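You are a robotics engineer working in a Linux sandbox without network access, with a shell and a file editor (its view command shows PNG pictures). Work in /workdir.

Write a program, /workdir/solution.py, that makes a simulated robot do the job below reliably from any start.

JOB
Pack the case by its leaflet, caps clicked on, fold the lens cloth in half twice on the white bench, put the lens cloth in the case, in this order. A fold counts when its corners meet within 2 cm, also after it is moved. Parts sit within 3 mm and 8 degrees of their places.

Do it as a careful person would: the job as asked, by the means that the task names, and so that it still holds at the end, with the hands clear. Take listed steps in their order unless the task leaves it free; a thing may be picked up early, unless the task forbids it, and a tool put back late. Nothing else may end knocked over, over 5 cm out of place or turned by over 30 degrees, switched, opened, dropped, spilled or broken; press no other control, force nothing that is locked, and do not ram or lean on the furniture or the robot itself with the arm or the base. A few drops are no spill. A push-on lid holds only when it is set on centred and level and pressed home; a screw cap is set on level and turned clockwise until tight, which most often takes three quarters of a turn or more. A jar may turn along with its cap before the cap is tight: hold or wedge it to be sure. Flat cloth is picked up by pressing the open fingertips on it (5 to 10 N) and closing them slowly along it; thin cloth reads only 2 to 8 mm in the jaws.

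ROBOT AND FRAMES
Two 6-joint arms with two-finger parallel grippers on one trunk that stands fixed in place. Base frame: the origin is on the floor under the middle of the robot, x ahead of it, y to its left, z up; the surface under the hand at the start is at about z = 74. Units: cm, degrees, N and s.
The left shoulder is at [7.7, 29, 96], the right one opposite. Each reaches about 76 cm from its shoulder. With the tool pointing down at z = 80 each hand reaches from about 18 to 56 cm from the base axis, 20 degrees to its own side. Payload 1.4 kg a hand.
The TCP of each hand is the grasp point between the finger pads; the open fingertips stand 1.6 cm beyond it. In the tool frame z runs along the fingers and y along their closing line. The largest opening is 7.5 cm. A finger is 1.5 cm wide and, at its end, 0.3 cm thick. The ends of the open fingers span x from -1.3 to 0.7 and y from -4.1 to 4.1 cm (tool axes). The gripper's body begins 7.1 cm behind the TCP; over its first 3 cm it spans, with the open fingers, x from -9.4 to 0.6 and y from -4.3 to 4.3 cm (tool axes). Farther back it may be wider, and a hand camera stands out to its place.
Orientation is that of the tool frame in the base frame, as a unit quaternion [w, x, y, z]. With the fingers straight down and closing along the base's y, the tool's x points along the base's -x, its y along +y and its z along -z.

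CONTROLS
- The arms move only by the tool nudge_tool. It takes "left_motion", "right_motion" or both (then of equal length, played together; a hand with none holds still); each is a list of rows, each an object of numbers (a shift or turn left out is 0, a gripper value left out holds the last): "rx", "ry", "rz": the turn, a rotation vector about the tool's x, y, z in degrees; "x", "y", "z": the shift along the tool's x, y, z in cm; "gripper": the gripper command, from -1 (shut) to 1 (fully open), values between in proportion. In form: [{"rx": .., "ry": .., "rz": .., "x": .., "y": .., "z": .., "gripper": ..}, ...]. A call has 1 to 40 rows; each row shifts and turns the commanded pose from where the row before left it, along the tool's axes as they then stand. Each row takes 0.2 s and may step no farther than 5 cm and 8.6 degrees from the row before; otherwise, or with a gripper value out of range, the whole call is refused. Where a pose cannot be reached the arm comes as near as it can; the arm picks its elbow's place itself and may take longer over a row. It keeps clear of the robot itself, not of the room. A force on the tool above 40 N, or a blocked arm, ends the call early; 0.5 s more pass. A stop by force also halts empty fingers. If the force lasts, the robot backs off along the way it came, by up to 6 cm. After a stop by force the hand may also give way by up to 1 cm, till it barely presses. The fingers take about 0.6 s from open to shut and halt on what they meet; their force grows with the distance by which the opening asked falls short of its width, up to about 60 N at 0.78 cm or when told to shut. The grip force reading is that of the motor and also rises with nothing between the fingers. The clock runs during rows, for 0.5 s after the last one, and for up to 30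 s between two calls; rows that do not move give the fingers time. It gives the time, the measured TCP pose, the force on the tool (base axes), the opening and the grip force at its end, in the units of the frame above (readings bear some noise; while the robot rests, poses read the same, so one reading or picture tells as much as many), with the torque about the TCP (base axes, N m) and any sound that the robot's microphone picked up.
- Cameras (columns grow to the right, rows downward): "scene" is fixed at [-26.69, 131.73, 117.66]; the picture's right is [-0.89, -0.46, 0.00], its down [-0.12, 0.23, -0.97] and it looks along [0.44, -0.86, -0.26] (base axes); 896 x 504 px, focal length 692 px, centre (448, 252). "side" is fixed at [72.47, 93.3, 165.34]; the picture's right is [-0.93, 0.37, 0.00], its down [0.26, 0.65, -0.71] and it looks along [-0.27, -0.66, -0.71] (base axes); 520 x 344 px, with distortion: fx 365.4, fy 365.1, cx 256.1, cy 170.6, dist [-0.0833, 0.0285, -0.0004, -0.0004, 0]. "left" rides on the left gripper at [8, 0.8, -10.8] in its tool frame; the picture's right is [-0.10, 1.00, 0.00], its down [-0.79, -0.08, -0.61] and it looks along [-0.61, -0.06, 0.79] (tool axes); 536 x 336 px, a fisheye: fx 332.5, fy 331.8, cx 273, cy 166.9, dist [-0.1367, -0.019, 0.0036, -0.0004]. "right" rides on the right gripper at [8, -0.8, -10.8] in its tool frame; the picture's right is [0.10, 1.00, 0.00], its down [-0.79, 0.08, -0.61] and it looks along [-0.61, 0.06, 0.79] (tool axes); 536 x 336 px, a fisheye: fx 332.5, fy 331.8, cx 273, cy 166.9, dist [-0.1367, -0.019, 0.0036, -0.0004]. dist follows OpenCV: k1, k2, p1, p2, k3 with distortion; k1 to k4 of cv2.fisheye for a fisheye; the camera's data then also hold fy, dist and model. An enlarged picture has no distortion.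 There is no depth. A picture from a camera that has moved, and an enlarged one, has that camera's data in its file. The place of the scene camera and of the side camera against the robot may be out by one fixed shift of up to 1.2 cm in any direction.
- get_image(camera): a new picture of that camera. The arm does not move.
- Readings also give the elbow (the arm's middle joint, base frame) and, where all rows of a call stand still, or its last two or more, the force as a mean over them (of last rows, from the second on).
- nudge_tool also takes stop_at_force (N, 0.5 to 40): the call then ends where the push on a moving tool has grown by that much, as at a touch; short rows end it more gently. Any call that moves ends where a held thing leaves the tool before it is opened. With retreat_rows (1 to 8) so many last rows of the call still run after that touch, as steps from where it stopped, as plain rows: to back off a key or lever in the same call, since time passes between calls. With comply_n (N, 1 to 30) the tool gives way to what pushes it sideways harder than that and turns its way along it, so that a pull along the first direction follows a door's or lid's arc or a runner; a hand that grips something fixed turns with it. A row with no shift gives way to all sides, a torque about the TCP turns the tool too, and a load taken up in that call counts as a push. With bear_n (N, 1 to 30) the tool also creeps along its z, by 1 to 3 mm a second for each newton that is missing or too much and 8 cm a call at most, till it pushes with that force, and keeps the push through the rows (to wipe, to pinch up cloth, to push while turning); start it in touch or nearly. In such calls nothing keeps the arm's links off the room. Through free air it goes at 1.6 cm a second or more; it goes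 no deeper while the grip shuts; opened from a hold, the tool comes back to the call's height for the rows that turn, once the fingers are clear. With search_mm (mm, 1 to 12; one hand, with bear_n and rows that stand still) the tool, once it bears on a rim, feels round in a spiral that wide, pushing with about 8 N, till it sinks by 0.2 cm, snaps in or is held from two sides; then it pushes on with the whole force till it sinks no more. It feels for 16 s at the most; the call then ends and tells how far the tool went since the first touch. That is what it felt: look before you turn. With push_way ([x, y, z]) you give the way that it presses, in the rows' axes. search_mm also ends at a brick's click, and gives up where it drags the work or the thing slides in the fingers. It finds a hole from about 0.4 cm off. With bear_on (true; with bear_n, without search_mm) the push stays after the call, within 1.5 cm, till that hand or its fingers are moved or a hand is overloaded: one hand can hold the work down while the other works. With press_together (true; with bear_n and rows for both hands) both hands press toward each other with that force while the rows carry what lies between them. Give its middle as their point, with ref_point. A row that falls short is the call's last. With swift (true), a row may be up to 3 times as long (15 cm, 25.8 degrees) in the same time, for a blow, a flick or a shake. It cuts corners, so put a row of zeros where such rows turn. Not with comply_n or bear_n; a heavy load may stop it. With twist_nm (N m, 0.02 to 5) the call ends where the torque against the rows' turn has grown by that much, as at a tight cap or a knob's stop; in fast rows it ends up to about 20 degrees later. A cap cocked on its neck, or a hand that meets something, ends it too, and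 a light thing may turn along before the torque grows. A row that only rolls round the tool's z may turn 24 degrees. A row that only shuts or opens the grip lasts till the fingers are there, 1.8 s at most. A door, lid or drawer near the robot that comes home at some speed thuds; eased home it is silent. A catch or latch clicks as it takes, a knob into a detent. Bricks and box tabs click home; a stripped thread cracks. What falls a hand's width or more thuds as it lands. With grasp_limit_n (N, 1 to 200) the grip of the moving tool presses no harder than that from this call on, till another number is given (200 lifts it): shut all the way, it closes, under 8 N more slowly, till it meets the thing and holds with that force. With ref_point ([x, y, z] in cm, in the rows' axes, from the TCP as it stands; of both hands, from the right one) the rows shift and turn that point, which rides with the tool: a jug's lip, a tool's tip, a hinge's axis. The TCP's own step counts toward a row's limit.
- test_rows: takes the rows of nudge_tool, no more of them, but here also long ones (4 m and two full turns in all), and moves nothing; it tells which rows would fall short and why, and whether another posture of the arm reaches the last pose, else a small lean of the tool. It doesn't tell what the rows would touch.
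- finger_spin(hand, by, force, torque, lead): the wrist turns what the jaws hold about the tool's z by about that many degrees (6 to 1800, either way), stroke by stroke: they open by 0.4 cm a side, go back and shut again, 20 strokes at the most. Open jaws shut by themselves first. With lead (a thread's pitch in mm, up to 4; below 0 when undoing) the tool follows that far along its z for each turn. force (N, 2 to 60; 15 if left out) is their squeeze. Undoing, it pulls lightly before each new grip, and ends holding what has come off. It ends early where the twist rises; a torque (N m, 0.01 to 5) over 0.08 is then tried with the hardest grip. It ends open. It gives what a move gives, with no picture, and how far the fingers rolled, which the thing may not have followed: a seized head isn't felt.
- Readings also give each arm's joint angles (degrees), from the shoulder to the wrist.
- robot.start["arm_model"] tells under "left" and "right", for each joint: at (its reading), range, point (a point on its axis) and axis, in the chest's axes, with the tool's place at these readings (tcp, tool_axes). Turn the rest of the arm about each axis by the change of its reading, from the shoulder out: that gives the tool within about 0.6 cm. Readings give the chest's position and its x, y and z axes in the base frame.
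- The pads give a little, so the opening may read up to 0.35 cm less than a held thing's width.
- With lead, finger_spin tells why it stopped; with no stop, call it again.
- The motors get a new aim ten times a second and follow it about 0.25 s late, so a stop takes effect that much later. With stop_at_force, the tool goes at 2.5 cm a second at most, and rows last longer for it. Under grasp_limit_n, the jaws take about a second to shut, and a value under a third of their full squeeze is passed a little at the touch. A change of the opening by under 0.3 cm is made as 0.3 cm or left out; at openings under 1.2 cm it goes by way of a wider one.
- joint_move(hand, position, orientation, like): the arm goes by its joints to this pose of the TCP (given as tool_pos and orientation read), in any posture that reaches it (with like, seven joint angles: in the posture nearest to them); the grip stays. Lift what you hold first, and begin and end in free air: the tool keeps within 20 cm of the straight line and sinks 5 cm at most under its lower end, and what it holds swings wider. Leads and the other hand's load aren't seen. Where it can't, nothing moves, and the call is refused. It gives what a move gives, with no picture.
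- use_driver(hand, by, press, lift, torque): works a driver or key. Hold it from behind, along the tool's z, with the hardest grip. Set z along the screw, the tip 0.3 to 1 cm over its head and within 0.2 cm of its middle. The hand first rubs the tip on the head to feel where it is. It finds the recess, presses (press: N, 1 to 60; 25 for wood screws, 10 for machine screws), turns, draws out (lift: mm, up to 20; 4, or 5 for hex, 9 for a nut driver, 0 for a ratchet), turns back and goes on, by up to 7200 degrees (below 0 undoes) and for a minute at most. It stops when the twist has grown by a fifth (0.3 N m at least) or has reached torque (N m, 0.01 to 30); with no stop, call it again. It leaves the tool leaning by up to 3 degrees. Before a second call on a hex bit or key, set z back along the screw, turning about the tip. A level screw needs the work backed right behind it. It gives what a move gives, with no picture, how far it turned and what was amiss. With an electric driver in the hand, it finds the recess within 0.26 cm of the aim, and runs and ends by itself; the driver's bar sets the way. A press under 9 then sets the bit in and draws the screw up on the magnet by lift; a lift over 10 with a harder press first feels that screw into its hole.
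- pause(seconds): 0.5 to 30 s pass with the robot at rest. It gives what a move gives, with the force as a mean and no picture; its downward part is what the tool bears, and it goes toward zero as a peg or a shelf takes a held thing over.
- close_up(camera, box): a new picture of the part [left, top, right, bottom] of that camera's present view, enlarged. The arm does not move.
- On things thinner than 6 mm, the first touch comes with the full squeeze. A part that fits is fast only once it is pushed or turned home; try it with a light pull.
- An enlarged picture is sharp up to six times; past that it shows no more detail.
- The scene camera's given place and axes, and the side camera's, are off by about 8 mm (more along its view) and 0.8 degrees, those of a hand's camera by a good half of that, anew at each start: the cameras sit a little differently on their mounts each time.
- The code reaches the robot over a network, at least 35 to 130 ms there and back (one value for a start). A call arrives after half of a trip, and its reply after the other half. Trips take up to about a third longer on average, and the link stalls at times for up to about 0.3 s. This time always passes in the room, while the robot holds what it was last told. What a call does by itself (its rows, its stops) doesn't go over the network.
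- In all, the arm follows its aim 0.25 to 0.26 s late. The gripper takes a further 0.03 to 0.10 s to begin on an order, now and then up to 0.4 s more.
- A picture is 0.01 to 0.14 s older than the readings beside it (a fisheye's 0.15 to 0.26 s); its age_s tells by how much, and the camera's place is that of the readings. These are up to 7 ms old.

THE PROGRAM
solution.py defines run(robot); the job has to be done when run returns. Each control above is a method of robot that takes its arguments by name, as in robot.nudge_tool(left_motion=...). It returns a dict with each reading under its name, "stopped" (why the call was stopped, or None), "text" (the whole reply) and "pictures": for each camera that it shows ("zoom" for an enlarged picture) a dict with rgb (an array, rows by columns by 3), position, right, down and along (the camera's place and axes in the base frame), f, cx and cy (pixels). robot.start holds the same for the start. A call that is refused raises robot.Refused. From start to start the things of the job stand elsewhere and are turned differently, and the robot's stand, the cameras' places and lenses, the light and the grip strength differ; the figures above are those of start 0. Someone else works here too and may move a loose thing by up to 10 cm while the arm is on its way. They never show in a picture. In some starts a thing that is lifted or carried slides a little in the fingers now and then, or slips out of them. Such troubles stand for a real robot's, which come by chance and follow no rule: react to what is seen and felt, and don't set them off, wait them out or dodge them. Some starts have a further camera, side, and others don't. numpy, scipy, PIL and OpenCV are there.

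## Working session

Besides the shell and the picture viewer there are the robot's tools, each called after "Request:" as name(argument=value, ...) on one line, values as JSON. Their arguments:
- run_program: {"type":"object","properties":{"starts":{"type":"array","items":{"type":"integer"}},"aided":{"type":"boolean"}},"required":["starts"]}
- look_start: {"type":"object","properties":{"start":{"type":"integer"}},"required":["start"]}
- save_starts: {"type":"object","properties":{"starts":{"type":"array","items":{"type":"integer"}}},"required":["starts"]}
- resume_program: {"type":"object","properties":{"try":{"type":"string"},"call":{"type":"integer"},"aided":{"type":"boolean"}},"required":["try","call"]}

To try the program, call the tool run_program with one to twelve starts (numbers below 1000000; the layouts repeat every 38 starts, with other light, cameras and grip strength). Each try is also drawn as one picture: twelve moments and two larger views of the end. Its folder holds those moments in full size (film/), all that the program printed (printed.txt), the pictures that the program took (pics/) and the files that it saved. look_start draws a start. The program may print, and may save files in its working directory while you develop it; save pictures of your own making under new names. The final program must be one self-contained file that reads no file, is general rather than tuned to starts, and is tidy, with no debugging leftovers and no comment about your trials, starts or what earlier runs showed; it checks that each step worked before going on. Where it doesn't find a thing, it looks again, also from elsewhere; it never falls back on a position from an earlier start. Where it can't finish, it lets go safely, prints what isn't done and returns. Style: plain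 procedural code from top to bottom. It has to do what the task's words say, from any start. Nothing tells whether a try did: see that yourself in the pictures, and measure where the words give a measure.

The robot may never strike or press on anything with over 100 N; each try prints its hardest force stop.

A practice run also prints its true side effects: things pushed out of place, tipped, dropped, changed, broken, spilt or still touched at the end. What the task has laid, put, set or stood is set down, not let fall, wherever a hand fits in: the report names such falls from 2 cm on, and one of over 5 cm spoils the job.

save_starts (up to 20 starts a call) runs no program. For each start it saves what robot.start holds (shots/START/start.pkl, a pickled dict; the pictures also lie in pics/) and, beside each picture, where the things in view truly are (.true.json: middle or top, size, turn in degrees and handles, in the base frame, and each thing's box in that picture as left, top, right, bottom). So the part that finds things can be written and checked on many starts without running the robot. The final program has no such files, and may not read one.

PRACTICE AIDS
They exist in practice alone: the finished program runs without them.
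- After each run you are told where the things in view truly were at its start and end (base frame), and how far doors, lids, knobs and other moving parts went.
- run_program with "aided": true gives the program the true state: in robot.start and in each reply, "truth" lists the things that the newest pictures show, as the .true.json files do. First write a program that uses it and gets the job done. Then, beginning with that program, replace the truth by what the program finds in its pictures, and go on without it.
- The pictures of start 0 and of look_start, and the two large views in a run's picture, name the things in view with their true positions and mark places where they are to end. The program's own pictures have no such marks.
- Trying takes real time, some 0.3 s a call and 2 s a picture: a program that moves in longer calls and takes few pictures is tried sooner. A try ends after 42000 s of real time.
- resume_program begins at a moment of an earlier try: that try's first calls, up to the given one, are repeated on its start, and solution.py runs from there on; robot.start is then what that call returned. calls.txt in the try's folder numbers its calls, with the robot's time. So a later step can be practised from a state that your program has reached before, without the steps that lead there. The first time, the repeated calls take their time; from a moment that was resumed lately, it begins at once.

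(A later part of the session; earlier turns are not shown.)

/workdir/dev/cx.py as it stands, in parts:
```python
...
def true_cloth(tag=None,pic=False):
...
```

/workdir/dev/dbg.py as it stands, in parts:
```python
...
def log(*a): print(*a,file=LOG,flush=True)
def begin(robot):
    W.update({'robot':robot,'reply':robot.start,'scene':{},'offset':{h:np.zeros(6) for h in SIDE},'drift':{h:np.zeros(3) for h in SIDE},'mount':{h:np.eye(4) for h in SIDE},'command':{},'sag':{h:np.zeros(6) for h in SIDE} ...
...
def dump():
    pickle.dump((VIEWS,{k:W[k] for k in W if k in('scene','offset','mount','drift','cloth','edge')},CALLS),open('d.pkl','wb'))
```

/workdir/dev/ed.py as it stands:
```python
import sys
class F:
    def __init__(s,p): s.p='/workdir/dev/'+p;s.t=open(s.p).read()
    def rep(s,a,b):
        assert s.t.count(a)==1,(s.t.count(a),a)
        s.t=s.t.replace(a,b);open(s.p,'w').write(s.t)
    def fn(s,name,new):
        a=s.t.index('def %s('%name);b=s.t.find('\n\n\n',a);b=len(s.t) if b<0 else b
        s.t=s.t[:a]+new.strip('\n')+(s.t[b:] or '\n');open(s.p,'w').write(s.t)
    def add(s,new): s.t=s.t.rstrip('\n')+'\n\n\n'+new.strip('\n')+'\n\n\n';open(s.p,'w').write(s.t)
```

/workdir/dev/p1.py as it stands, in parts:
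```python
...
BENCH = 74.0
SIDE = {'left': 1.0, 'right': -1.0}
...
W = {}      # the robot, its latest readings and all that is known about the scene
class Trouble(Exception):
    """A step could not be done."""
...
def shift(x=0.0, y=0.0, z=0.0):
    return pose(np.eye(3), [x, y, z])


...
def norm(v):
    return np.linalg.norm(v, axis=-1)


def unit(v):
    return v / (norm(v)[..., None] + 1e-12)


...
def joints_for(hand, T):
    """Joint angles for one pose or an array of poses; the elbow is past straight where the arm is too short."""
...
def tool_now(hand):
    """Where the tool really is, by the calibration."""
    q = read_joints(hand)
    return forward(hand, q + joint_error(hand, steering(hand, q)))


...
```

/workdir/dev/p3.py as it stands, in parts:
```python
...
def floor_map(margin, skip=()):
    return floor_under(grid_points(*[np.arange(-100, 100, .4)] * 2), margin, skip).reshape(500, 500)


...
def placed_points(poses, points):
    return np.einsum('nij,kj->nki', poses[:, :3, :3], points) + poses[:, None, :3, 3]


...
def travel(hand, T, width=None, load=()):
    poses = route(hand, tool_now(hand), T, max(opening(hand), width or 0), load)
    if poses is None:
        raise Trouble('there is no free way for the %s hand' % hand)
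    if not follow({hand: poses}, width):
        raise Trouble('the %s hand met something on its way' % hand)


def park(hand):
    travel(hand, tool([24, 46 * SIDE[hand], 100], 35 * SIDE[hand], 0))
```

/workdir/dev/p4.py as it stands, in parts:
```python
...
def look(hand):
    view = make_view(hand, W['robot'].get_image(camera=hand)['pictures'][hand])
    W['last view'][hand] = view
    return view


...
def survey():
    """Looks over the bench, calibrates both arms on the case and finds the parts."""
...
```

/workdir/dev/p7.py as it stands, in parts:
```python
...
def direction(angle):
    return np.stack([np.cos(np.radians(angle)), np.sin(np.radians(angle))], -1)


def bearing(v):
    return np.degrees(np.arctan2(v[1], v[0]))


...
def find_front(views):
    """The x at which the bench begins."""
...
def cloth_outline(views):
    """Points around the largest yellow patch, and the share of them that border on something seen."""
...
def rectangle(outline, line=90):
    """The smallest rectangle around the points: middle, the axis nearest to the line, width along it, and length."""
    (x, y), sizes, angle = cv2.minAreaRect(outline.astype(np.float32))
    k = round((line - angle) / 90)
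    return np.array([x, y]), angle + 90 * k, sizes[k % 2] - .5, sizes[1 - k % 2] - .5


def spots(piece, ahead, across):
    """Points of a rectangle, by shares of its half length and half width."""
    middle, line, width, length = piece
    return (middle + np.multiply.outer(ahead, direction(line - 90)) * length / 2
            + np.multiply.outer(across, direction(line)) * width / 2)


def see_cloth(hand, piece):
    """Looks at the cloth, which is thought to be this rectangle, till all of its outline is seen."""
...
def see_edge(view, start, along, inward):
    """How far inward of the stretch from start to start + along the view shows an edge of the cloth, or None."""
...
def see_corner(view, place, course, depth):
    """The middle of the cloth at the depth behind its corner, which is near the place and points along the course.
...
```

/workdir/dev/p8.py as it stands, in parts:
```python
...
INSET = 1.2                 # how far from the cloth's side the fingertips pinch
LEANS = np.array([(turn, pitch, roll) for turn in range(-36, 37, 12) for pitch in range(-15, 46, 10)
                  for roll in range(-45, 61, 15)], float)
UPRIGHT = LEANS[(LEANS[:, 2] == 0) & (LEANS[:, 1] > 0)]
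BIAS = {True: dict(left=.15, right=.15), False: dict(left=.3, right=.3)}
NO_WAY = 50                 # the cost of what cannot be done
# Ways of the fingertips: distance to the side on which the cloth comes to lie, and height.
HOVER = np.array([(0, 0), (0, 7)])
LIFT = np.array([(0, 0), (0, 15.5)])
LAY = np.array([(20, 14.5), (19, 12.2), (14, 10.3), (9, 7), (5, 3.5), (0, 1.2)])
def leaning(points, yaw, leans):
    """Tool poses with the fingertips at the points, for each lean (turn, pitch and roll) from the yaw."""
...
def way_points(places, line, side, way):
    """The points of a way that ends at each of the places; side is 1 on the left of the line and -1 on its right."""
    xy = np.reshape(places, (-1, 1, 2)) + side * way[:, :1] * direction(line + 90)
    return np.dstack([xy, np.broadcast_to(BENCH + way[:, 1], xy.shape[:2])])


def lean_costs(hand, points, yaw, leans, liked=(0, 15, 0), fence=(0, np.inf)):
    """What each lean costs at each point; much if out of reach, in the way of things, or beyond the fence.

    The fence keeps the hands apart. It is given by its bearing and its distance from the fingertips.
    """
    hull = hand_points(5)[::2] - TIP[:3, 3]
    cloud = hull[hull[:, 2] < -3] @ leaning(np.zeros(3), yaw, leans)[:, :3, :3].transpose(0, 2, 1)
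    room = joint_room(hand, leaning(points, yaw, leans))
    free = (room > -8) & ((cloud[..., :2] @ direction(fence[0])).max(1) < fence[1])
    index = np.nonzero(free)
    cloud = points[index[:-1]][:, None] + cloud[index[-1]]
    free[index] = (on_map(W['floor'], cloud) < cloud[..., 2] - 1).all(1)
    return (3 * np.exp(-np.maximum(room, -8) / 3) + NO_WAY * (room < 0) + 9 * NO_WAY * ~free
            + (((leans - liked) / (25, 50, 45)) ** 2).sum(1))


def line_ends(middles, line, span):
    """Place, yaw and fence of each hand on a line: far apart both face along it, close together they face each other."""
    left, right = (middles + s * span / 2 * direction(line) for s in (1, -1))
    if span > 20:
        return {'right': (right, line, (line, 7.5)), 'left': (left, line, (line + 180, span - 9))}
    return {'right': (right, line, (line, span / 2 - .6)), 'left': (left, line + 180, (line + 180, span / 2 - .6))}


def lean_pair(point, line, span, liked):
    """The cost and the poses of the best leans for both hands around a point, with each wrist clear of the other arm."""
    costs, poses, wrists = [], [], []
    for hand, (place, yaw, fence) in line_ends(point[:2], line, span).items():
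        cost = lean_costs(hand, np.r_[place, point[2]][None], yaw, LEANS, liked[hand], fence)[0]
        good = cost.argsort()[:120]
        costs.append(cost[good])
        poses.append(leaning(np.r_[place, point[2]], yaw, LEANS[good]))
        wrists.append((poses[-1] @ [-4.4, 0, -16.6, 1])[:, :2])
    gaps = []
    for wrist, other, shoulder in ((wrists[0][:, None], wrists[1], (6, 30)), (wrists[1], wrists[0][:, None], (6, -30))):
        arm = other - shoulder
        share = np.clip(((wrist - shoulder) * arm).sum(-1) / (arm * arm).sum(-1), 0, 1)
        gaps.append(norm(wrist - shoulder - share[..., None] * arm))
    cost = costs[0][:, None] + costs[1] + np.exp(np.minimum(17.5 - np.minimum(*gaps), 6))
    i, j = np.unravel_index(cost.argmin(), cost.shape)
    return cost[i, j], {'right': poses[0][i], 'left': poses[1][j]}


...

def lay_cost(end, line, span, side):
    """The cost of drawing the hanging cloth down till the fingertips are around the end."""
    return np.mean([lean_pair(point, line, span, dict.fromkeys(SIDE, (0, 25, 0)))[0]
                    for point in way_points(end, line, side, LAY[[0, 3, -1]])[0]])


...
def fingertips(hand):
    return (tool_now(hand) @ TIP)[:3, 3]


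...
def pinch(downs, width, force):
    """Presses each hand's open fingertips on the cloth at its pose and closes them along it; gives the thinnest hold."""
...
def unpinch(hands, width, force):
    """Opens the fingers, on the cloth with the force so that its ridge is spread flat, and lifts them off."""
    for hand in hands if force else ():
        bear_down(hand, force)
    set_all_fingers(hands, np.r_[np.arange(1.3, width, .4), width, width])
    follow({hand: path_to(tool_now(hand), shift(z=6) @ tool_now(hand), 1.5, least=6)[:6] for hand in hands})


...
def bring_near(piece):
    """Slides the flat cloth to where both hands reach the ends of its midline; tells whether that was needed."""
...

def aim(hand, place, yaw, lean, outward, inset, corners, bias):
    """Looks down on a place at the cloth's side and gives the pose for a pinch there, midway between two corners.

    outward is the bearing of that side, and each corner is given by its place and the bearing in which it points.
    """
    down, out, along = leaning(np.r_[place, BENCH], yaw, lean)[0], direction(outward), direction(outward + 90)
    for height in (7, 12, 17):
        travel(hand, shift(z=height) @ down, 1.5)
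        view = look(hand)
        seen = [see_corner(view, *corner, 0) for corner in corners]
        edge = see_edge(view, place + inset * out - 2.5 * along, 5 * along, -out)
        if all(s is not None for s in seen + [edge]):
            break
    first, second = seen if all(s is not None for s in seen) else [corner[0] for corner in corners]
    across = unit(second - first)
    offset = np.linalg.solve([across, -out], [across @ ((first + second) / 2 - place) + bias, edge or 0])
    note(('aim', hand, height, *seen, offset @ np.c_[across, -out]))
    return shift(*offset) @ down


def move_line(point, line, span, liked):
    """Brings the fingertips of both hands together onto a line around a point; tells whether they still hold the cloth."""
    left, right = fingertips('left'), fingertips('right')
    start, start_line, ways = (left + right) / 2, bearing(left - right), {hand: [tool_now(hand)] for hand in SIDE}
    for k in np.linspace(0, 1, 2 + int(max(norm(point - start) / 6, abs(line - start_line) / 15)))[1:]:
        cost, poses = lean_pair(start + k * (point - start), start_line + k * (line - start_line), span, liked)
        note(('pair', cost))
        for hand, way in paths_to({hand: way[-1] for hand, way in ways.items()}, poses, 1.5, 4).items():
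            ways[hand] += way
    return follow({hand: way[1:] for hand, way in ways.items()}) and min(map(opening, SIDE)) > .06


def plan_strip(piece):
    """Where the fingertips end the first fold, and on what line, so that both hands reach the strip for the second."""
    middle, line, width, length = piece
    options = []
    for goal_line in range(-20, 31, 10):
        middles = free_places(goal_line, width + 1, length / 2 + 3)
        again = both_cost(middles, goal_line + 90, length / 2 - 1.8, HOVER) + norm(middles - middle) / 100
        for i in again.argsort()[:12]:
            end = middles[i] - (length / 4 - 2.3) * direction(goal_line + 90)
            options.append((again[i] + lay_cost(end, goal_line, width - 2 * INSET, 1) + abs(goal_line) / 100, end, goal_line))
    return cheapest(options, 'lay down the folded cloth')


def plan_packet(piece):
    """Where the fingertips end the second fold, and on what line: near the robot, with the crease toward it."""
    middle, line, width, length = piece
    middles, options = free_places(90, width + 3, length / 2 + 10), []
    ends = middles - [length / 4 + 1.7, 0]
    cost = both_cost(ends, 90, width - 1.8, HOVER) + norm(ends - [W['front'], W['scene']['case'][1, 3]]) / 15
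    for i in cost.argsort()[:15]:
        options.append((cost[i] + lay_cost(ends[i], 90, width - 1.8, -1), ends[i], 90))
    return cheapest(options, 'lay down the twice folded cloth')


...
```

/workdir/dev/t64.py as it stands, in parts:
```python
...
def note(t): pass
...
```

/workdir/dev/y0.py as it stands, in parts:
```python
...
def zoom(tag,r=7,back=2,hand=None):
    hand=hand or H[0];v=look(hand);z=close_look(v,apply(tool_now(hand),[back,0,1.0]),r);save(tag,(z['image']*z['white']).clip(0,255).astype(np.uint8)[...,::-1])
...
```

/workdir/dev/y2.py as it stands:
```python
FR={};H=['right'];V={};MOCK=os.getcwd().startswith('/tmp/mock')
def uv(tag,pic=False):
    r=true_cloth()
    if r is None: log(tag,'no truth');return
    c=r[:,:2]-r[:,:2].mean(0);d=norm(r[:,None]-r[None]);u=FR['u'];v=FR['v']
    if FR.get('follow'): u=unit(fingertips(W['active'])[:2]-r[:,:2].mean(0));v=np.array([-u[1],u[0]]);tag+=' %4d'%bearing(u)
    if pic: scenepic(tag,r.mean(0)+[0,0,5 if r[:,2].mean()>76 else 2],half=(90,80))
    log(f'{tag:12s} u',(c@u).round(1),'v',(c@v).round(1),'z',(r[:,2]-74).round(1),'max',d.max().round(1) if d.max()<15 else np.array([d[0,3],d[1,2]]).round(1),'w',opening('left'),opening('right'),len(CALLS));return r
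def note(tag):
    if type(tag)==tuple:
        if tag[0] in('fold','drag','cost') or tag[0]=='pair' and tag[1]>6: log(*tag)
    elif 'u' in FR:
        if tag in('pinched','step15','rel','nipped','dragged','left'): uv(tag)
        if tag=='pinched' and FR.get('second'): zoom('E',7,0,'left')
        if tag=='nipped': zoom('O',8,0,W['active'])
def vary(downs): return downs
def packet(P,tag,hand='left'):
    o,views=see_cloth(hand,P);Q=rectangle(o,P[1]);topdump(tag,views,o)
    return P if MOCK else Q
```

```bash
cd /workdir/dev; python3 - <<'E'
from ed import *
f=F('p8.py')
f.rep("BIAS = {True: dict(left=.15, right=.15), False: dict(left=.3, right=.3)}\n","""# For each fold and hand: how far from the edge it pinches, how far past the middle, and its roll in laying down.
FOLDS = [dict(side=1, left=(1.2, -.4, 15), right=(1.2, .1, 45)), dict(side=-1, left=(.5, .25, 30), right=(1.2, .25, -30))]
""")
f.rep("liked=(0, 15, 0), fence=(0, np.inf)):","liked=(0, 15, 0), fence=(0, np.inf), leeway=(25, 50, 45)):")
f.rep("+ (((leans - liked) / (25, 50, 45)) ** 2).sum(1))","+ (((leans - liked) / leeway) ** 2).sum(1))")
f.fn('lean_pair','''
def skeleton(hand, poses):
    """Middles of balls, with the radii in GIRTH, that fill the arm at each of the poses."""
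    q = np.radians(joints_for(hand, poses))
    out = np.c_[direction(-SIDE[hand] * np.degrees(q[:, 0])), np.zeros(len(q))]
    angles = np.c_[q[:, 1], q[:, 1] + q[:, 2] - np.pi / 2, q[:, 1] + q[:, 2]][:, [0, 0, 0, 1, 2, 2, 2, 2], None]
    links = np.array([8.8, 8.8, 8.8, 6, 6.1, 6.1, 6.1, 6.1])[:, None] * (np.sin(angles) * out[:, None] + np.cos(angles) * [0, 0, 1])
    arm = [6, 30 * SIDE[hand], 96] + 2 * out[:, None] + np.cumsum(links, 1)
    return np.hstack([arm, placed_points(poses, np.array([(-4.4, 0, -16.6), (-4.4, 0, -11)]))])


def lean_pair(point, line, span, liked, leeway=(25, 50, 45)):
    """The cost and the poses of the best leans for both hands around a point, with the arms clear of each other."""
    costs, poses, balls = [], [], []
    for hand, (place, yaw, fence) in line_ends(point[:2], line, span).items():
        cost = lean_costs(hand, np.r_[place, point[2]][None], yaw, LEANS, liked[hand], fence, leeway)[0]
        good = cost.argsort()[:60]
        costs.append(cost[good])
        poses.append(leaning(np.r_[place, point[2]], yaw, LEANS[good]))
        balls.append(skeleton(hand, poses[-1]))
    gaps = (norm(balls[0][:, None, :, None] - balls[1][:, None]) - GIRTH[:, None] - GIRTH).min((2, 3))
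    cost = costs[0][:, None] + costs[1] + np.exp(np.minimum(4 - gaps, 6))
    i, j = np.unravel_index(cost.argmin(), cost.shape)
    note(('gap', gaps[i, j]))
    return cost[i, j], {'right': poses[0][i], 'left': poses[1][j]}
''')
f.rep("NO_WAY = 50 ","GIRTH = np.array([8, 8, 8, 8, 6, 5, 4.5, 4.5, 4.5, 4.5])    # radii of an arm, from the shoulder to the hand\nSTRICT = (10, 30, 12)       # leeway of the lean in laying down\nNO_WAY = 50 ")
f.fn('lay_cost','''
def lay_cost(end, line, span, how):
    """The cost of drawing the hanging cloth down till the fingertips are around the end."""
    liked = {hand: (0, 20, how[hand][2]) for hand in SIDE}
    first, middle, last = way_points(end, line, how['side'], LAY[[0, 3, -1]])[0]
    return np.mean([lean_pair(first, line, span, liked)[0], lean_pair(middle, line, span, liked)[0],
                    lean_pair(last, line, span, liked, STRICT)[0]])
''')
f.rep("lay_cost(end, goal_line, width - 2 * INSET, 1)","lay_cost(end, goal_line, width - 2 * INSET, FOLDS[0])")
f.rep("lay_cost(ends[i], 90, width - 1.8, -1)","lay_cost(ends[i], 90, width - 1.8, FOLDS[1])")
f.rep("def move_line(point, line, span, liked):","def move_line(point, line, span, liked, leeway=(25, 50, 45)):")
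f.rep("start_line + k * (line - start_line), span, liked)","start_line + k * (line - start_line), span, liked, leeway)")
f.fn('aim','''
def aim(hand, place, yaw, lean, outward, inset, corners, bias):
    """Looks down on a place at the cloth's side and gives the pose for a pinch there, midway between two corners.

    outward is the bearing of that side, and each corner is given by its place and the bearing in which it points.
    """
    down, out, along = leaning(np.r_[place, BENCH], yaw, lean)[0], direction(outward), direction(outward + 90)
    travel(hand, shift(z=7) @ down, 1.5)
    view = look(hand)
    seen = [see_corner(view, *corner, 0) for corner in corners]
    edge = see_edge(view, place + inset * out - 2.5 * along, 5 * along, -out)
    first, second = (corner[0] for corner in corners)
    moved = [s - corner[0] for s, corner in zip(seen, corners) if s is not None]
    across = unit(second - first)
    middle = (first + second) / 2 + (np.mean(moved, 0) if moved else 0)
    offset = np.linalg.solve([across, -out], [across @ (middle - place) + bias, edge or 0])
    note(('aim', hand, *seen, edge, offset @ np.c_[across, -out]))
    return shift(*offset) @ down
''')
f.fn('fold','''
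def fold(piece, how, goal, goal_line):
    """Lifts the cloth by both ends of its midline, so that the halves hang together, and draws it down flat."""
    middle, line, width, length = piece
    side, leans, downs = how['side'], {}, {}
    park('left')
    centre = middle + (how['right'][0] - how['left'][0]) / 2 * direction(line)
    for hand, (place, yaw, fence) in line_ends(centre, line, width - how['right'][0] - how['left'][0]).items():
        leans[hand] = UPRIGHT[lean_costs(hand, way_points(place, 0, 1, HOVER), yaw, UPRIGHT, fence=fence)[0].sum(0).argmin()]
        end = SIDE[hand]
        corners = [(spots(piece, k, end), line + end * 90 - 90 + k * end * -45) for k in (side, -side)]
        downs[hand] = aim(hand, place, yaw, leans[hand], fence[0] + 180, how[hand][0], corners, how[hand][1])
    note(('fold', goal, goal_line, side, *leans.values()))
    if pinch(downs, 4.0, 8) < .08:
        raise Trouble('the hands did not get the cloth')
    note('pinched')
    left, right = fingertips('left'), fingertips('right')
    moves = [((left + right) / 2 + [0, 0, LIFT[1, 1]], bearing(left - right))]
    rolled = {hand: (0, leans[hand][1], how[hand][2]) for hand in SIDE}
    for k, (point, line) in enumerate(moves + [(point, goal_line) for point in way_points(goal, goal_line, side, LAY)[0]]):
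        if not move_line(point, line, norm(left - right) - .3, *((leans,) if k < 2 else (rolled,) if k < 5 else (rolled, STRICT))):
            raise Trouble('the cloth slipped from the fingers')
        note('step%d' % (point[2] - BENCH))
    unpinch(SIDE, 3.5, 0)
    note('rel')
    park('right')
    W['active'] = 'left'
    return goal + side * (length / 4 - 2.3) * direction(goal_line + 90), goal_line + 90, length / 2, width
''')
E
grep -n "end = SIDE" -B3 -A3 p8_v4.py | head -20; sed -n 1,60p mock.py
```

```text
247-    centre = middle + (insets['right'] - insets['left']) / 2 * direction(line)
248-    for hand, (place, yaw, fence) in line_ends(centre, line, width - sum(insets.values())).items():
249-        leans[hand] = UPRIGHT[lean_costs(hand, way_points(place, 0, 1, HOVER), yaw, UPRIGHT, fence=fence)[0].sum(0).argmin()]
250:        end = SIDE[hand] if width > 20 else 1
251-        corners = [(spots(piece, k, end), line + end * 90 - 90 + k * end * -45) for k in (side, -side)]
252-        downs[hand] = aim(hand, place, yaw, leans[hand], fence[0] + 180, insets[hand], corners, BIAS[width > 20][hand])
253-    downs = vary(downs)
"""kinematic stand-in for the robot, to catch crashes offline: python3 mock.py layout [file]"""
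import sys,os,pickle,time,numpy as np,cv2
os.chdir('/workdir');sys.path.insert(0,'dev')
from lay import truth
M={};exec(open('dev/p1.py').read()+open('dev/p2.py').read(),M);globals().update({k:v for k,v in M.items() if k[0]!='_'})
NAMES={'polish tin':'tin','eye loupe':'loupe','lens brush':'brush','dust blower':'blower','swab tube':'swab tube','lens cleaner':'cleaner','cleaner cap':'cleaner cap','swab cap':'swab cap','polish cap':'tin cap','blue case':'case'}
class Robot:
    class Refused(Exception): pass
    def __init__(s,lay):
        s.T=truth(lay);s.scene={NAMES[n]:shift(t['centre'][0],t['centre'][1],74) for n,t in s.T.items() if n in NAMES}
        s.cmd={h:tool([30.6,12.9*SIDE[h],95.9]) for h in SIDE};s.q={h:joints_for(h,s.cmd[h]) for h in SIDE};s.w={h:7.5 for h in SIDE};s.t=0;s.held={};s.n=0
        s.start=s.reply();s.start['truth']=list(s.T.values())
    def reply(s,text=''):
        r={'stopped':None,'text':text,'time_s':s.t}
        for h in SIDE:
            T=forward(h,s.q[h]);r.update({h+'_tool_pos':T[:3,3],h+'_orientation':np.roll(Rotation.from_matrix(T[:3,:3]).as_quat(),1),h+'_width':s.w[h],h+'_joint angles':np.insert(s.q[h],2,0),h+'_wrist_force':np.zeros(3),h+'_gripper_force':0,h+'_moment':np.zeros(3)})
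        return r
    def floor(s,n,P):
        c=apply(inv(s.scene['case']),P[:3,3])
        if n+' cap' not in SHAPE and n not in POCKET:
            b={'tin cap':'tin','swab cap':'swab tube','cleaner cap':'cleaner'}[n]
            if norm(s.scene[b][:2,3]-P[:2,3])<1: return s.scene[b][2,3]+{'tin':2.4,'swab tube':5.9,'cleaner':6.0}[b]
        if (abs(c[:2])<CASE_HALF).all(): return 74+(CASE_FLOOR if n in POCKET and norm(c[:2]-POCKET[n][:2])<.3 else FOAM_TOP)
        return 74
    def step(s,h,g=None):
        q=joints_for(h,s.cmd[h])
        if not np.isfinite(q).all(): print('MOCK unreachable',h,s.cmd[h][:3,3]);return
        d=np.array([.15,.9,.3,.45,.45,.4]);q=q-[0,-.15,0,0,0,0];s.q[h]=np.clip(np.clip(s.q[h],q-d,q+d),*LIMITS.T);T=forward(h,s.q[h])
        if h in s.held:
            n,G=s.held[h];P=T@G;f=s.floor(n,P)
            if P[2,3]<f:
                T=shift(0,0,f-P[2,3])@T;s.q[h]=joints_for(h,T)
            s.scene[n]=T@G
        z=apply(T,[.7,0,1.6])[2]
        if z<74.1: T=shift(0,0,74.1-z)@T;s.q[h]=joints_for(h,T)
        if g is not None:
            w=(g+1)*3.75;s.w[h]=max(w,.2*(z<74.5))
            for n in SHAPE:
                p=apply(inv(s.scene[n]),apply(T,[0,0,.8]));R=SHAPE[n][:,1].max()
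                if norm(p[:2])<1.2 and -.3<p[2]<SHAPE[n][:,0].max()+.3 and (h not in s.held or s.held[h][0]==n):
                    if w<2*R:
                        s.w[h]=2*R-.1
                        if h not in s.held: G=inv(T)@s.scene[n];G[1,3]=0;s.held[h]=(n,G)
                    elif h in s.held: del s.held[h];P=s.scene[n];s.scene[n]=shift(P[0,3],P[1,3],s.floor(n,P))
    def nudge_tool(s,left_motion=None,right_motion=None,**k):
        s.n+=1
        for h,rows in (('left',left_motion),('right',right_motion)):
            assert rows is None or 0<len(rows)<=40
            for r in rows or []:
                v=np.array([r.get(a,0) for a in ('x','y','z','rx','ry','rz')]);assert norm(v[:3])<=5 and norm(v[3:])<=8.6,v
                s.cmd[h]=s.cmd[h]@twist(v);s.step(h,r.get('gripper'));s.t+=.2
        s.t+=.6;return s.reply('heard: snap' if any('cap' in n and s.scene[n][2,3]<s.floor(n,s.scene[n])+.02 and s.scene[n][2,3]>76 for n,_ in s.held.values()) else '')
    def pause(s,seconds): s.t+=seconds;return s.reply()
    def joint_move(s,hand,position,orientation):
        s.cmd[hand]=pose(Rotation.from_quat(np.roll(orientation,-1)).as_matrix(),position);s.step(hand);s.t+=1;return s.reply()
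    def cam(s,h):
        z=unit(np.array([-.61,-.06*SIDE[h],.79]));x=unit(np.cross([-.79,-.08*SIDE[h],-.61],z));T=forward(h,s.q[h])
        return {'tool':T,'camera':T@pose(np.array([x,np.cross(z,x),z]).T,[8,.8*SIDE[h],-10.8]),'opening':s.w[h],'f':np.array([332.5,332.5]),'centre':np.array([273,167.]),'dist':np.array([-.1367,-.019,.0036,-.0004]),'image':np.zeros((336,536,3))}
    def draw(s,v):
        v['hulls']=[ConvexHull([[x,k*(v['opening']/2+y),z] for z,xs,ys in ((1.55,(.65,-.8),(0,.3)),(-7.1,(.7,-9.4),(0,2.2))) for x in xs for y in ys]).equations for k in (1,-1)]
```

```bash
cd /workdir/dev; python3 - <<'E'
from ed import *
f=F('p8.py')
f.rep("        end = SIDE[hand]\n","        end = SIDE[hand] if width > 20 else 1\n")
E
cat > x26.py <<'E'
TR={}
def lean_of(h,line=0):
    e=Rotation.from_matrix(tool_now(h)[:3,:3]).as_euler('ZXY',degrees=True);return np.array([(e[0]-line+90)%180-90,(180-e[2]+180)%360-180,e[1]]).round()
def note(tag):
    if type(tag)==tuple:
        if tag[0] in('fold','drag','cost','aim') or tag[0]=='pair' and tag[1]>6: log(*tag)
        if tag[0]=='gap': FR['gap']=tag[1]
        if tag[0]=='pair': FR['least']=min(FR.get('least',99),FR['gap'])
    elif tag in('pinched','step15','step1','rel','nipped','left'):
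        c=TR[FR['k'],tag]=uv(tag)
        if c is None: return
        if tag=='step1': log('   leans',lean_of('left',bearing(FR['v'])-90 if FR['k']==1 else 90),lean_of('right',bearing(FR['v'])-90 if FR['k']==1 else 90),'least gap',round(FR.pop('least'),1))
        if tag=='step15': log('   hang',(c[:,2]-(fingertips('left')[2]+fingertips('right')[2])/2).round(1))
        if tag=='pinched' and FR['k']==2: zoom('E',7,0,'left')
        if tag=='rel':
            u,v=c[:,:2]@FR['u'],c[:,:2]@FR['v'];d=norm(c[:,None]-c[None])
            print('fold',FR['k'],'gap %.1f %.1f shear %.1f %.1f'%(v[0]-v[3],v[1]-v[2],u[0]-u[3],u[1]-u[2]) if FR['k']==1 else 'u %s v %s max %.1f'%((u-u.mean()).round(1),(v-v.mean()).round(1),d.max()))
def run(robot):
    begin(robot)
    try:
        views=survey();o,whole=cloth_outline(views);W['front']=find_front(views)
        W['floor']=floor_map(1.5);P=rectangle(o)
        for attempt in range(4):
            o,views=see_cloth('left',P);P=rectangle(o)
            if attempt==3 or not bring_near(P): break
        dump();log('FLAT call',len(CALLS),P)
        true_cloth('flat');end,line=plan_strip(P);FR.update(u=direction(line+180),v=direction(line+90),k=1)
        Q=packet(fold(P,FOLDS[0],end,line),'strip');dump();log('STRIP call',len(CALLS),Q)
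        FR.update(u=direction(0),v=direction(90),k=2)
        Q=packet(fold(Q,FOLDS[1],*plan_packet(Q)),'packet');dump();log('PACKET call',len(CALLS),Q)
    except Exception: log(traceback.format_exc());print('FAILED',traceback.format_exc()[-100:])
    dump();pickle.dump(TR,open('tr.pkl','wb'))
E
cat > b.sh <<'E'
#!/bin/bash
cd /workdir/dev; ./mk.sh p1.py p2.py p3.py p4.py p5.py p6.py p7.py p8.py dbg.py cx.py rx.py y0.py y2.py "$@"
E
chmod +x b.sh; ./b.sh x26.py; time timeout 550 python3 mock.py 23; grep -v -e '   fit' -e settle /tmp/mock/log.txt | cut -c1-200 | tail -40
```

```text
fold 1 gap 8.0 8.0 shear 27.3 27.2
fold 2 u [ -9.9 -17.3   9.9  17.4] v [ 17.5  -9.6 -17.5   9.6] max 40.3
MOCK 23 done 73 calls 253 s sim 36 s real
cost reach the cloth with both hands -0.5
FLAT call 42 (array([50.63, 27.91]), 74.05460357666016, 27.555891036987305, 27.967973709106445)
flat [[40.8, 45.5, 74.1], [33.4, 18.4, 74.1], [60.6, 10.4, 74.1], [68.1, 37.5, 74.1]] open 1.0 top 74.2 gaps [28.4 28.1 28.4 28.1]
cost lay down the folded cloth 0.6
aim right [60.33 10.55] [33.79 18.32] None [-0.17  0.  ]
aim left [67.73 37.35] [40.99 45.18] -0.24446391069008735 [-0.31 -0.24]
fold [46.   15.31] 0 1 [ 0. 35.  0.] [ 0. 15.  0.]
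pinched      u [  9.9  17.3  -9.9 -17.4] v [ 17.6  -9.6 -17.5   9.6] z [0.1 0.1 0.1 0.1] max [28.4 28.4] w 0.2 0.2 56
step15       u [  9.9  17.3  -9.9 -17.4] v [ 17.6  -9.6 -17.5   9.6] z [0.1 0.1 0.1 0.1] max [28.4 28.4] w 0.2 0.2 57
   hang [-15.3 -15.3 -15.3 -15.3]
step1        u [  9.9  17.3  -9.9 -17.4] v [ 17.6  -9.6 -17.5   9.6] z [0.1 0.1 0.1 0.1] max [28.4 28.4] w 0.2 0.2 63
   leans [-0. 25. 15.] [12. 25. 30.] least gap 4.9
rel          u [  9.9  17.3  -9.9 -17.4] v [ 17.6  -9.6 -17.5   9.6] z [0.1 0.1 0.1 0.1] max [28.4 28.4] w 3.5 3.5 65
strip rect [50.67 27.9 ] [74.05 27.49 28.04] 4
STRIP call 74 (array([46., 20.]), 90, 13.983986854553223, 27.555891036987305)
cost lay down the twice folded cloth 2.9
aim right None None 1.530239749989393 [0.25 1.53]
aim left None None None [0.25 0.  ]
fold [41.41 16.  ] 90 -1 [ 0. 35.  0.] [ 0. 25.  0.]
pinched      u [ -9.9 -17.3   9.9  17.4] v [ 17.6  -9.6 -17.5   9.6] z [0.1 0.1 0.1 0.1] max [28.4 28.4] w 0.2 0.2 88
step15       u [ -9.9 -17.3   9.9  17.4] v [ 17.6  -9.6 -17.5   9.6] z [0.1 0.1 0.1 0.1] max [28.4 28.4] w 0.2 0.2 91
   hang [-15.3 -15.3 -15.3 -15.3]
step1        u [ -9.9 -17.3   9.9  17.4] v [ 17.6  -9.6 -17.5   9.6] z [0.1 0.1 0.1 0.1] max [28.4 28.4] w 0.2 0.2 97
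   leans [-0. 25. 30.] [  0.  35. -30.] least gap 9.2
rel          u [ -9.9 -17.3   9.9  17.4] v [ 17.6  -9.6 -17.5   9.6] z [0.1 0.1 0.1 0.1] max [28.4 28.4] w 3.5 3.5 99
packet rect [50.65 27.72] [74.48 27.38 27.75] 4
PACKET call 108 (array([46., 16.]), 180, 13.777945518493652, 13.983986854553223)
real	0m36.221s
user	0m49.721s
sys	0m2.565s
```

Request:
run_program(starts=[23,14,8,11,5,4,30], aided=true)

```text
start 23: the program ran to its end; ended at 245 s after 112 calls; force stops 0; side effects: none; picture: runs/054_start23/film.png
truly, at the start (base frame, cm): polish tin middle [35.1, -39.2, 75.6], turned 99.0 degrees; eye loupe middle [44.4, -17.0, 75.8], turned 0.0 degrees; lens brush middle [43.0, -9.6, 77.8], turned -24.0 degrees; dust blower middle [37.4, -20.7, 78.6], turned -95.0 degrees; swab tube middle [32.8, -27.6, 77.5], turned -59.0 degrees; lens cleaner middle [43.8, -31.3, 78.1], turned 73.0 degrees; cleaner cap middle [41.1, 3.3, 75.3], turned -56.0 degrees; swab cap middle [33.9, 7.1, 74.7], turned -25.0 degrees; polish cap middle [33.4, -12.1, 74.6], turned 20.0 degrees; lens cloth middle [51.1, 27.5, 74.0], its own corners [[40.8, 45.5, 74.1], [33.4, 18.4, 74.1], [60.6, 10.4, 74.1], [68.1, 37.5, 74.1]], 100% lying open; white bench top [64.0, 3.5, 74.0], turned -90.0 degrees; case top [58.0, -20.9, 74.5], turned -90.0 degrees; blue case middle [58.0, -14.5, 75.2], turned -90.0 degrees
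truly, at the end (base frame, cm): polish tin middle [35.1, -39.2, 75.6], turned 99.0 degrees; eye loupe middle [44.4, -17.0, 75.8], turned 0.0 degrees; lens brush middle [43.0, -9.6, 77.8], turned -24.0 degrees; dust blower middle [37.4, -20.7, 78.6], turned -95.0 degrees; swab tube middle [32.8, -27.6, 77.5], turned -59.0 degrees; lens cleaner middle [43.8, -31.3, 78.1], turned 73.0 degrees; cleaner cap middle [41.1, 3.3, 75.3], turned -56.0 degrees; swab cap middle [33.9, 7.1, 74.7], turned -25.0 degrees; polish cap middle [33.4, -12.1, 74.6], turned 20.0 degrees; lens cloth middle [46.5, 15.2, 74.5], its own corners [[54.3, 19.5, 74.3], [52.3, 21.4, 74.1], [53.7, 21.4, 74.1], [53.5, 22.3, 74.2]], 27% lying open; white bench top [64.0, 3.5, 74.0], turned -90.0 degrees; case top [58.0, -20.9, 74.5], turned -90.0 degrees; blue case middle [58.0, -14.5, 75.2], turned -90.0 degrees
fold 1 gap 0.3 0.2 shear -0.9 -0.8
fold 2 u [ 0.8 -1.2  0.2  0. ] v [-1.7  0.2  0.2  1.1] max 2.9

start 14: the program ran to its end; ended at 257 s after 110 calls; force stops 0; side effects: ck cloth is still touched; picture: runs/054_start14/film.png
truly, at the start (base frame, cm): polish tin middle [41.4, -38.1, 75.6], turned -83.0 degrees; eye loupe middle [48.7, -14.3, 75.8], turned -99.0 degrees; lens brush middle [47.9, -7.1, 77.8], turned -152.0 degrees; dust blower middle [57.4, -45.2, 78.6], turned 39.0 degrees; swab tube middle [49.5, -30.1, 77.5], turned 164.0 degrees; lens cleaner middle [42.0, -27.0, 78.1], turned -85.0 degrees; cleaner cap middle [38.3, 5.8, 75.3], turned 114.0 degrees; swab cap middle [45.7, 2.6, 74.7], turned -108.0 degrees; polish cap middle [39.2, -13.2, 74.6], turned -110.0 degrees; lens cloth middle [58.0, 28.8, 74.0], its own corners [[45.1,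 44.9, 74.1], [41.9, 17.0, 74.1], [70.0, 13.3, 74.1], [73.3, 41.2, 74.1]], 100% lying open; white bench top [69.0, 3.5, 74.0], turned -90.0 degrees; case top [63.0, -20.9, 74.5], turned -90.0 degrees; blue case middle [63.0, -14.5, 75.2], turned -90.0 degrees
truly, at the end (base frame, cm): polish tin middle [41.4, -38.1, 75.6], turned -83.0 degrees; eye loupe middle [48.7, -14.3, 75.8], turned -99.0 degrees; lens brush middle [47.9, -7.1, 77.8], turned -152.0 degrees; dust blower middle [57.4, -45.2, 78.6], turned 39.0 degrees; swab tube middle [49.5, -30.1, 77.5], turned 164.0 degrees; lens cleaner middle [42.0, -27.0, 78.1], turned -85.0 degrees; cleaner cap middle [38.3, 5.8, 75.3], turned 114.0 degrees; swab cap middle [45.7, 2.6, 74.7], turned -108.0 degrees; polish cap middle [39.2, -13.2, 74.6], turned -110.0 degrees; lens cloth middle [48.8, 19.4, 74.2], its own corners [[64.2, 24.5, 74.1], [36.4, 27.4, 74.1], [34.5, 24.5, 74.1], [62.4, 24.8, 74.1]], 51% lying open; white bench top [69.0, 3.5, 74.0], turned -90.0 degrees; case top [63.0, -20.9, 74.5], turned -90.0 degrees; blue case middle [63.0, -14.5, 75.2], turned -90.0 degrees; leaflet middle [85.6, -11.8, 87.3], turned -87.0 degrees
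fold 1 gap 0.1 2.7 shear -1.9 -1.9
FAILED aise Trouble('the hands did not get the cloth')
<run_path>.Trouble: the hands did not get the cloth

start 8: the program ran to its end; ended at 273 s after 111 calls; force stops 0; side effects: ck cloth is still touched; picture: runs/054_start8/film.png
truly, at the start (base frame, cm): polish tin middle [41.1, -10.8, 75.6], turned -3.0 degrees; eye loupe middle [34.8, -17.7, 75.8], turned 104.0 degrees; lens brush middle [42.3, -1.6, 77.8], turned 65.0 degrees; dust blower middle [47.3, -39.2, 78.6], turned 63.0 degrees; swab tube middle [33.3, -25.3, 77.5], turned -130.0 degrees; lens cleaner middle [42.4, -24.7, 78.1], turned -38.0 degrees; cleaner cap middle [41.7, 9.1, 75.3], turned -91.0 degrees; swab cap middle [32.6, 3.0, 74.7], turned 162.0 degrees; polish cap middle [43.9, -18.2, 74.6], turned 85.0 degrees; lens cloth middle [54.9, 33.3, 74.0], its own corners [[37.9, 45.0, 74.1], [43.1, 17.3, 74.1], [71.0, 22.0, 74.1], [65.9, 49.7, 74.1]], 100% lying open; white bench top [64.0, 8.5, 74.0], turned -90.0 degrees; case top [58.0, -15.9, 74.5], turned -90.0 degrees; blue case middle [58.0, -9.5, 75.2], turned -90.0 degrees
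truly, at the end (base frame, cm): polish tin middle [41.1, -10.8, 75.6], turned -3.0 degrees; eye loupe middle [34.8, -17.7, 75.8], turned 104.0 degrees; lens brush middle [42.3, -1.6, 77.8], turned 65.0 degrees; dust blower middle [47.3, -39.2, 78.6], turned 63.0 degrees; swab tube middle [33.3, -25.3, 77.5], turned -130.0 degrees; lens cleaner middle [42.4, -24.7, 78.1], turned -38.0 degrees; cleaner cap middle [41.7, 9.1, 75.3], turned -91.0 degrees; swab cap middle [32.6, 3.0, 74.7], turned 162.0 degrees; polish cap middle [43.9, -18.2, 74.6], turned 85.0 degrees; lens cloth middle [45.6, 21.2, 74.3], its own corners [[60.6, 28.1, 74.1], [33.5, 29.3, 74.1], [30.9, 23.1, 74.1], [57.5, 28.6, 74.1]], 51% lying open; white bench top [64.0, 8.5, 74.0], turned -90.0 degrees; case top [58.0, -15.9, 74.5], turned -90.0 degrees; blue case middle [58.0, -9.5, 75.2], turned -90.0 degrees; leaflet middle [82.6, 0.2, 87.3], turned -95.0 degrees
fold 1 gap 0.2 4.0 shear -3.0 -2.7
FAILED aise Trouble('the hands did not get the cloth')
<run_path>.Trouble: the hands did not get the cloth

start 11: the program ran to its end; ended at 236 s after 116 calls; force stops 0; side effects: none; picture: runs/054_start11/film.png
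truly, at the start (base frame, cm): polish tin middle [38.0, -22.0, 75.6], turned -149.0 degrees; eye loupe middle [39.4, -46.9, 75.8], turned -65.0 degrees; lens brush middle [28.4, -19.5, 77.8], turned 173.0 degrees; dust blower middle [30.0, -39.6, 78.6], turned -156.0 degrees; swab tube middle [38.0, -32.6, 77.5], turned -173.0 degrees; lens cleaner middle [34.2, -14.1, 78.1], turned 105.0 degrees; cleaner cap middle [33.0, -5.1, 75.3], turned 153.0 degrees; swab cap middle [38.8, -6.2, 74.7], turned -56.0 degrees; polish cap middle [29.2, -28.3, 74.6], turned 79.0 degrees; lens cloth middle [51.2, 20.3, 74.0], its own corners [[39.4, 37.3, 74.1], [34.4, 9.7, 74.1], [62.2, 4.1, 74.1], [67.3, 31.7, 74.1]], 100% lying open; white bench top [59.0, -6.5, 74.0], turned -90.0 degrees; case top [53.0, -30.9, 74.5], turned -90.0 degrees; blue case middle [53.0, -24.5, 75.2], turned -90.0 degrees
truly, at the end (base frame, cm): polish tin middle [38.0, -22.0, 75.6], turned -149.0 degrees; eye loupe middle [39.4, -46.9, 75.8], turned -65.0 degrees; lens brush middle [28.4, -19.5, 77.8], turned 173.0 degrees; dust blower middle [30.0, -39.6, 78.6], turned -156.0 degrees; swab tube middle [38.0, -32.6, 77.5], turned -173.0 degrees; lens cleaner middle [34.2, -14.1, 78.1], turned 105.0 degrees; cleaner cap middle [33.0, -5.1, 75.3], turned 153.0 degrees; swab cap middle [38.8, -6.2, 74.7], turned -56.0 degrees; polish cap middle [29.2, -28.3, 74.6], turned 79.0 degrees; lens cloth middle [37.4, 8.7, 74.4], its own corners [[43.2, 16.6, 74.4], [43.2, 15.3, 74.1], [44.0, 15.8, 74.2], [43.9, 15.4, 74.3]], 28% lying open; white bench top [59.0, -6.5, 74.0], turned -90.0 degrees; case top [53.0, -30.9, 74.5], turned -90.0 degrees; blue case middle [53.0, -24.5, 75.2], turned -90.0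 degrees
fold 1 gap 0.4 -0.2 shear -0.5 -0.5
fold 2 u [-0.4 -0.4  0.4  0.3] v [ 0.8 -0.5  0.  -0.4] max 1.4

start 5: the program ran to its end; ended at 285 s after 132 calls; force stops 0; side effects: none; picture: runs/054_start5/film.png
truly, at the start (base frame, cm): polish tin middle [38.4, -30.8, 75.6], turned 38.0 degrees; eye loupe middle [37.1, -14.2, 75.8], turned -1.0 degrees; lens brush middle [30.1, -13.9, 77.8], turned -83.0 degrees; dust blower middle [44.8, -44.4, 78.6], turned 178.0 degrees; swab tube middle [28.4, -23.6, 77.5], turned 72.0 degrees; lens cleaner middle [37.7, -4.5, 78.1], turned 145.0 degrees; cleaner cap middle [31.8, 7.7, 75.3], turned 27.0 degrees; swab cap middle [33.0, 2.2, 74.7], turned 22.0 degrees; polish cap middle [36.9, -22.5, 74.6], turned -29.0 degrees; lens cloth middle [47.9, 27.9, 74.0], its own corners [[32.5, 41.6, 74.1], [34.2, 13.5, 74.1], [62.5, 14.7, 74.1], [60.8, 42.8, 74.1]], 100% lying open; white bench top [59.0, 3.5, 74.0], turned -90.0 degrees; case top [53.0, -20.9, 74.5], turned -90.0 degrees; blue case middle [53.0, -14.5, 75.2], turned -90.0 degrees
truly, at the end (base frame, cm): polish tin middle [38.4, -30.8, 75.6], turned 38.0 degrees; eye loupe middle [37.1, -14.2, 75.8], turned -1.0 degrees; lens brush middle [30.1, -13.9, 77.8], turned -83.0 degrees; dust blower middle [44.8, -44.4, 78.6], turned 178.0 degrees; swab tube middle [28.4, -23.6, 77.5], turned 72.0 degrees; lens cleaner middle [37.7, -4.5, 78.1], turned 145.0 degrees; cleaner cap middle [31.7, 7.7, 75.3], turned 27.0 degrees; swab cap middle [33.0, 2.2, 74.7], turned 22.0 degrees; polish cap middle [36.9, -22.5, 74.6], turned -29.0 degrees; lens cloth middle [38.8, 17.9, 74.6], its own corners [[46.4, 24.0, 74.4], [45.7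, 23.4, 74.1], [46.0, 24.0, 74.2], [45.9, 24.0, 74.3]], 26% lying open; white bench top [59.0, 3.5, 74.0], turned -90.0 degrees; case top [53.0, -20.9, 74.5], turned -90.0 degrees
fold 1 gap 0.3 -0.2 shear -0.4 -0.3
fold 2 u [ 0.4 -0.3  0.  -0.1] v [ 0.2 -0.4  0.2  0.2] max 1.0

start 4: the program ran to its end; ended at 231 s after 95 calls; force stops 0; side effects: ck cloth is still touched; picture: runs/054_start4/film.png
truly, at the start (base frame, cm): polish tin middle [31.2, -34.3, 75.6], turned -82.0 degrees; eye loupe middle [37.9, -22.4, 75.8], turned -93.0 degrees; lens brush middle [37.7, -28.2, 77.8], turned 51.0 degrees; dust blower middle [34.0, -43.2, 78.6], turned 106.0 degrees; swab tube middle [38.0, -8.8, 77.5], turned -84.0 degrees; lens cleaner middle [29.7, -26.4, 78.1], turned -116.0 degrees; cleaner cap middle [36.3, -3.0, 75.3], turned 171.0 degrees; swab cap middle [28.4, -4.0, 74.7], turned -64.0 degrees; polish cap middle [29.4, -19.3, 74.6], turned -78.0 degrees; lens cloth middle [47.6, 25.7, 74.0], its own corners [[33.2, 40.5, 74.1], [32.8, 12.4, 74.1], [61.1, 11.4, 74.1], [61.6, 39.5, 74.1]], 100% lying open; white bench top [59.0, -1.5, 74.0], turned -90.0 degrees; case top [53.0, -25.9, 74.5], turned -90.0 degrees; blue case middle [53.0, -19.5, 75.2], turned -90.0 degrees
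truly, at the end (base frame, cm): polish tin middle [31.2, -34.3, 75.6], turned -82.0 degrees; eye loupe middle [37.9, -22.4, 75.8], turned -93.0 degrees; lens brush middle [37.7, -28.2, 77.8], turned 51.0 degrees; dust blower middle [34.0, -43.2, 78.6], turned 106.0 degrees; swab tube middle [38.0, -8.8, 77.5], turned -84.0 degrees; lens cleaner middle [29.7, -26.4, 78.1], turned -116.0 degrees; cleaner cap middle [36.3, -3.0, 75.3], turned 171.0 degrees; swab cap middle [28.4, -4.0, 74.7], turned -64.0 degrees; polish cap middle [29.4, -19.3, 74.6], turned -78.0 degrees; lens cloth middle [47.1, 14.5, 74.3], its own corners [[62.5, 17.7, 74.1], [34.6, 21.6, 74.2], [33.9, 21.6, 74.1], [61.2, 19.1, 74.1]], 49% lying open; white bench top [59.0, -1.5, 74.0], turned -90.0 degrees; case top [53.0, -25.9, 74.5], turned -90.0 degrees; blue case middle [53.0, -19.5, 75.2], turned -90.0 degrees; leaflet middle [78.7, -11.6, 87.3], turned -82.0 degrees
fold 1 gap 0.1 -0.1 shear -1.5 -1.4
FAILED aise Trouble('the hands did not get the cloth')
<run_path>.Trouble: the hands did not get the cloth

start 30: the program ran to its end; ended at 243 s after 112 calls; force stops 0; side effects: none; picture: runs/054_start30/film.png
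truly, at the start (base frame, cm): polish tin middle [40.2, -47.1, 75.6], turned -83.0 degrees; eye loupe middle [38.0, -30.1, 75.8], turned 155.0 degrees; lens brush middle [36.6, -22.4, 77.8], turned -58.0 degrees; dust blower middle [31.2, -43.0, 78.6], turned -77.0 degrees; swab tube middle [24.5, -21.0, 77.5], turned 141.0 degrees; lens cleaner middle [35.8, -13.5, 78.1], turned 143.0 degrees; cleaner cap middle [41.7, -3.5, 75.3], turned -29.0 degrees; swab cap middle [30.8, -3.3, 74.7], turned 1.0 degrees; polish cap middle [30.8, -22.9, 74.6], turned -96.0 degrees; lens cloth middle [46.5, 15.8, 74.0], its own corners [[27.8, 24.5, 74.1], [37.6, -1.7, 74.1], [64.3, 7.4, 74.1], [54.6, 33.8, 74.1]], 100% lying open; white bench top [59.0, -6.5, 74.0], turned -90.0 degrees; case top [53.0, -30.9, 74.5], turned -90.0 degrees; blue case middle [53.0, -24.5, 75.2], turned -90.0 degrees
truly, at the end (base frame, cm): polish tin middle [40.2, -47.1, 75.6], turned -83.0 degrees; eye loupe middle [38.0, -30.1, 75.8], turned 155.0 degrees; lens brush middle [36.6, -22.4, 77.8], turned -58.0 degrees; dust blower middle [31.2, -43.0, 78.6], turned -77.0 degrees; swab tube middle [24.5, -21.0, 77.5], turned 141.0 degrees; lens cleaner middle [35.8, -13.5, 78.1], turned 143.0 degrees; cleaner cap middle [41.7, -3.5, 75.3], turned -29.0 degrees; swab cap middle [30.8, -3.3, 74.7], turned 1.0 degrees; polish cap middle [30.8, -22.9, 74.6], turned -96.0 degrees; lens cloth middle [35.4, 6.7, 74.5], its own corners [[42.7, 10.9, 74.4], [41.2, 12.7, 74.1], [42.4, 12.9, 74.1], [42.4, 14.3, 74.2]], 27% lying open; white bench top [59.0, -6.5, 74.0], turned -90.0 degrees; case top [53.0, -30.9, 74.5], turned -90.0 degrees; blue case middle [53.0, -24.5, 75.2], turned -90.0 degrees
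fold 1 gap -0.5 -0.4 shear -0.3 -0.5
fold 2 u [ 0.5 -1.   0.2  0.2] v [-1.8  0.   0.2  1.6] max 3.4
```

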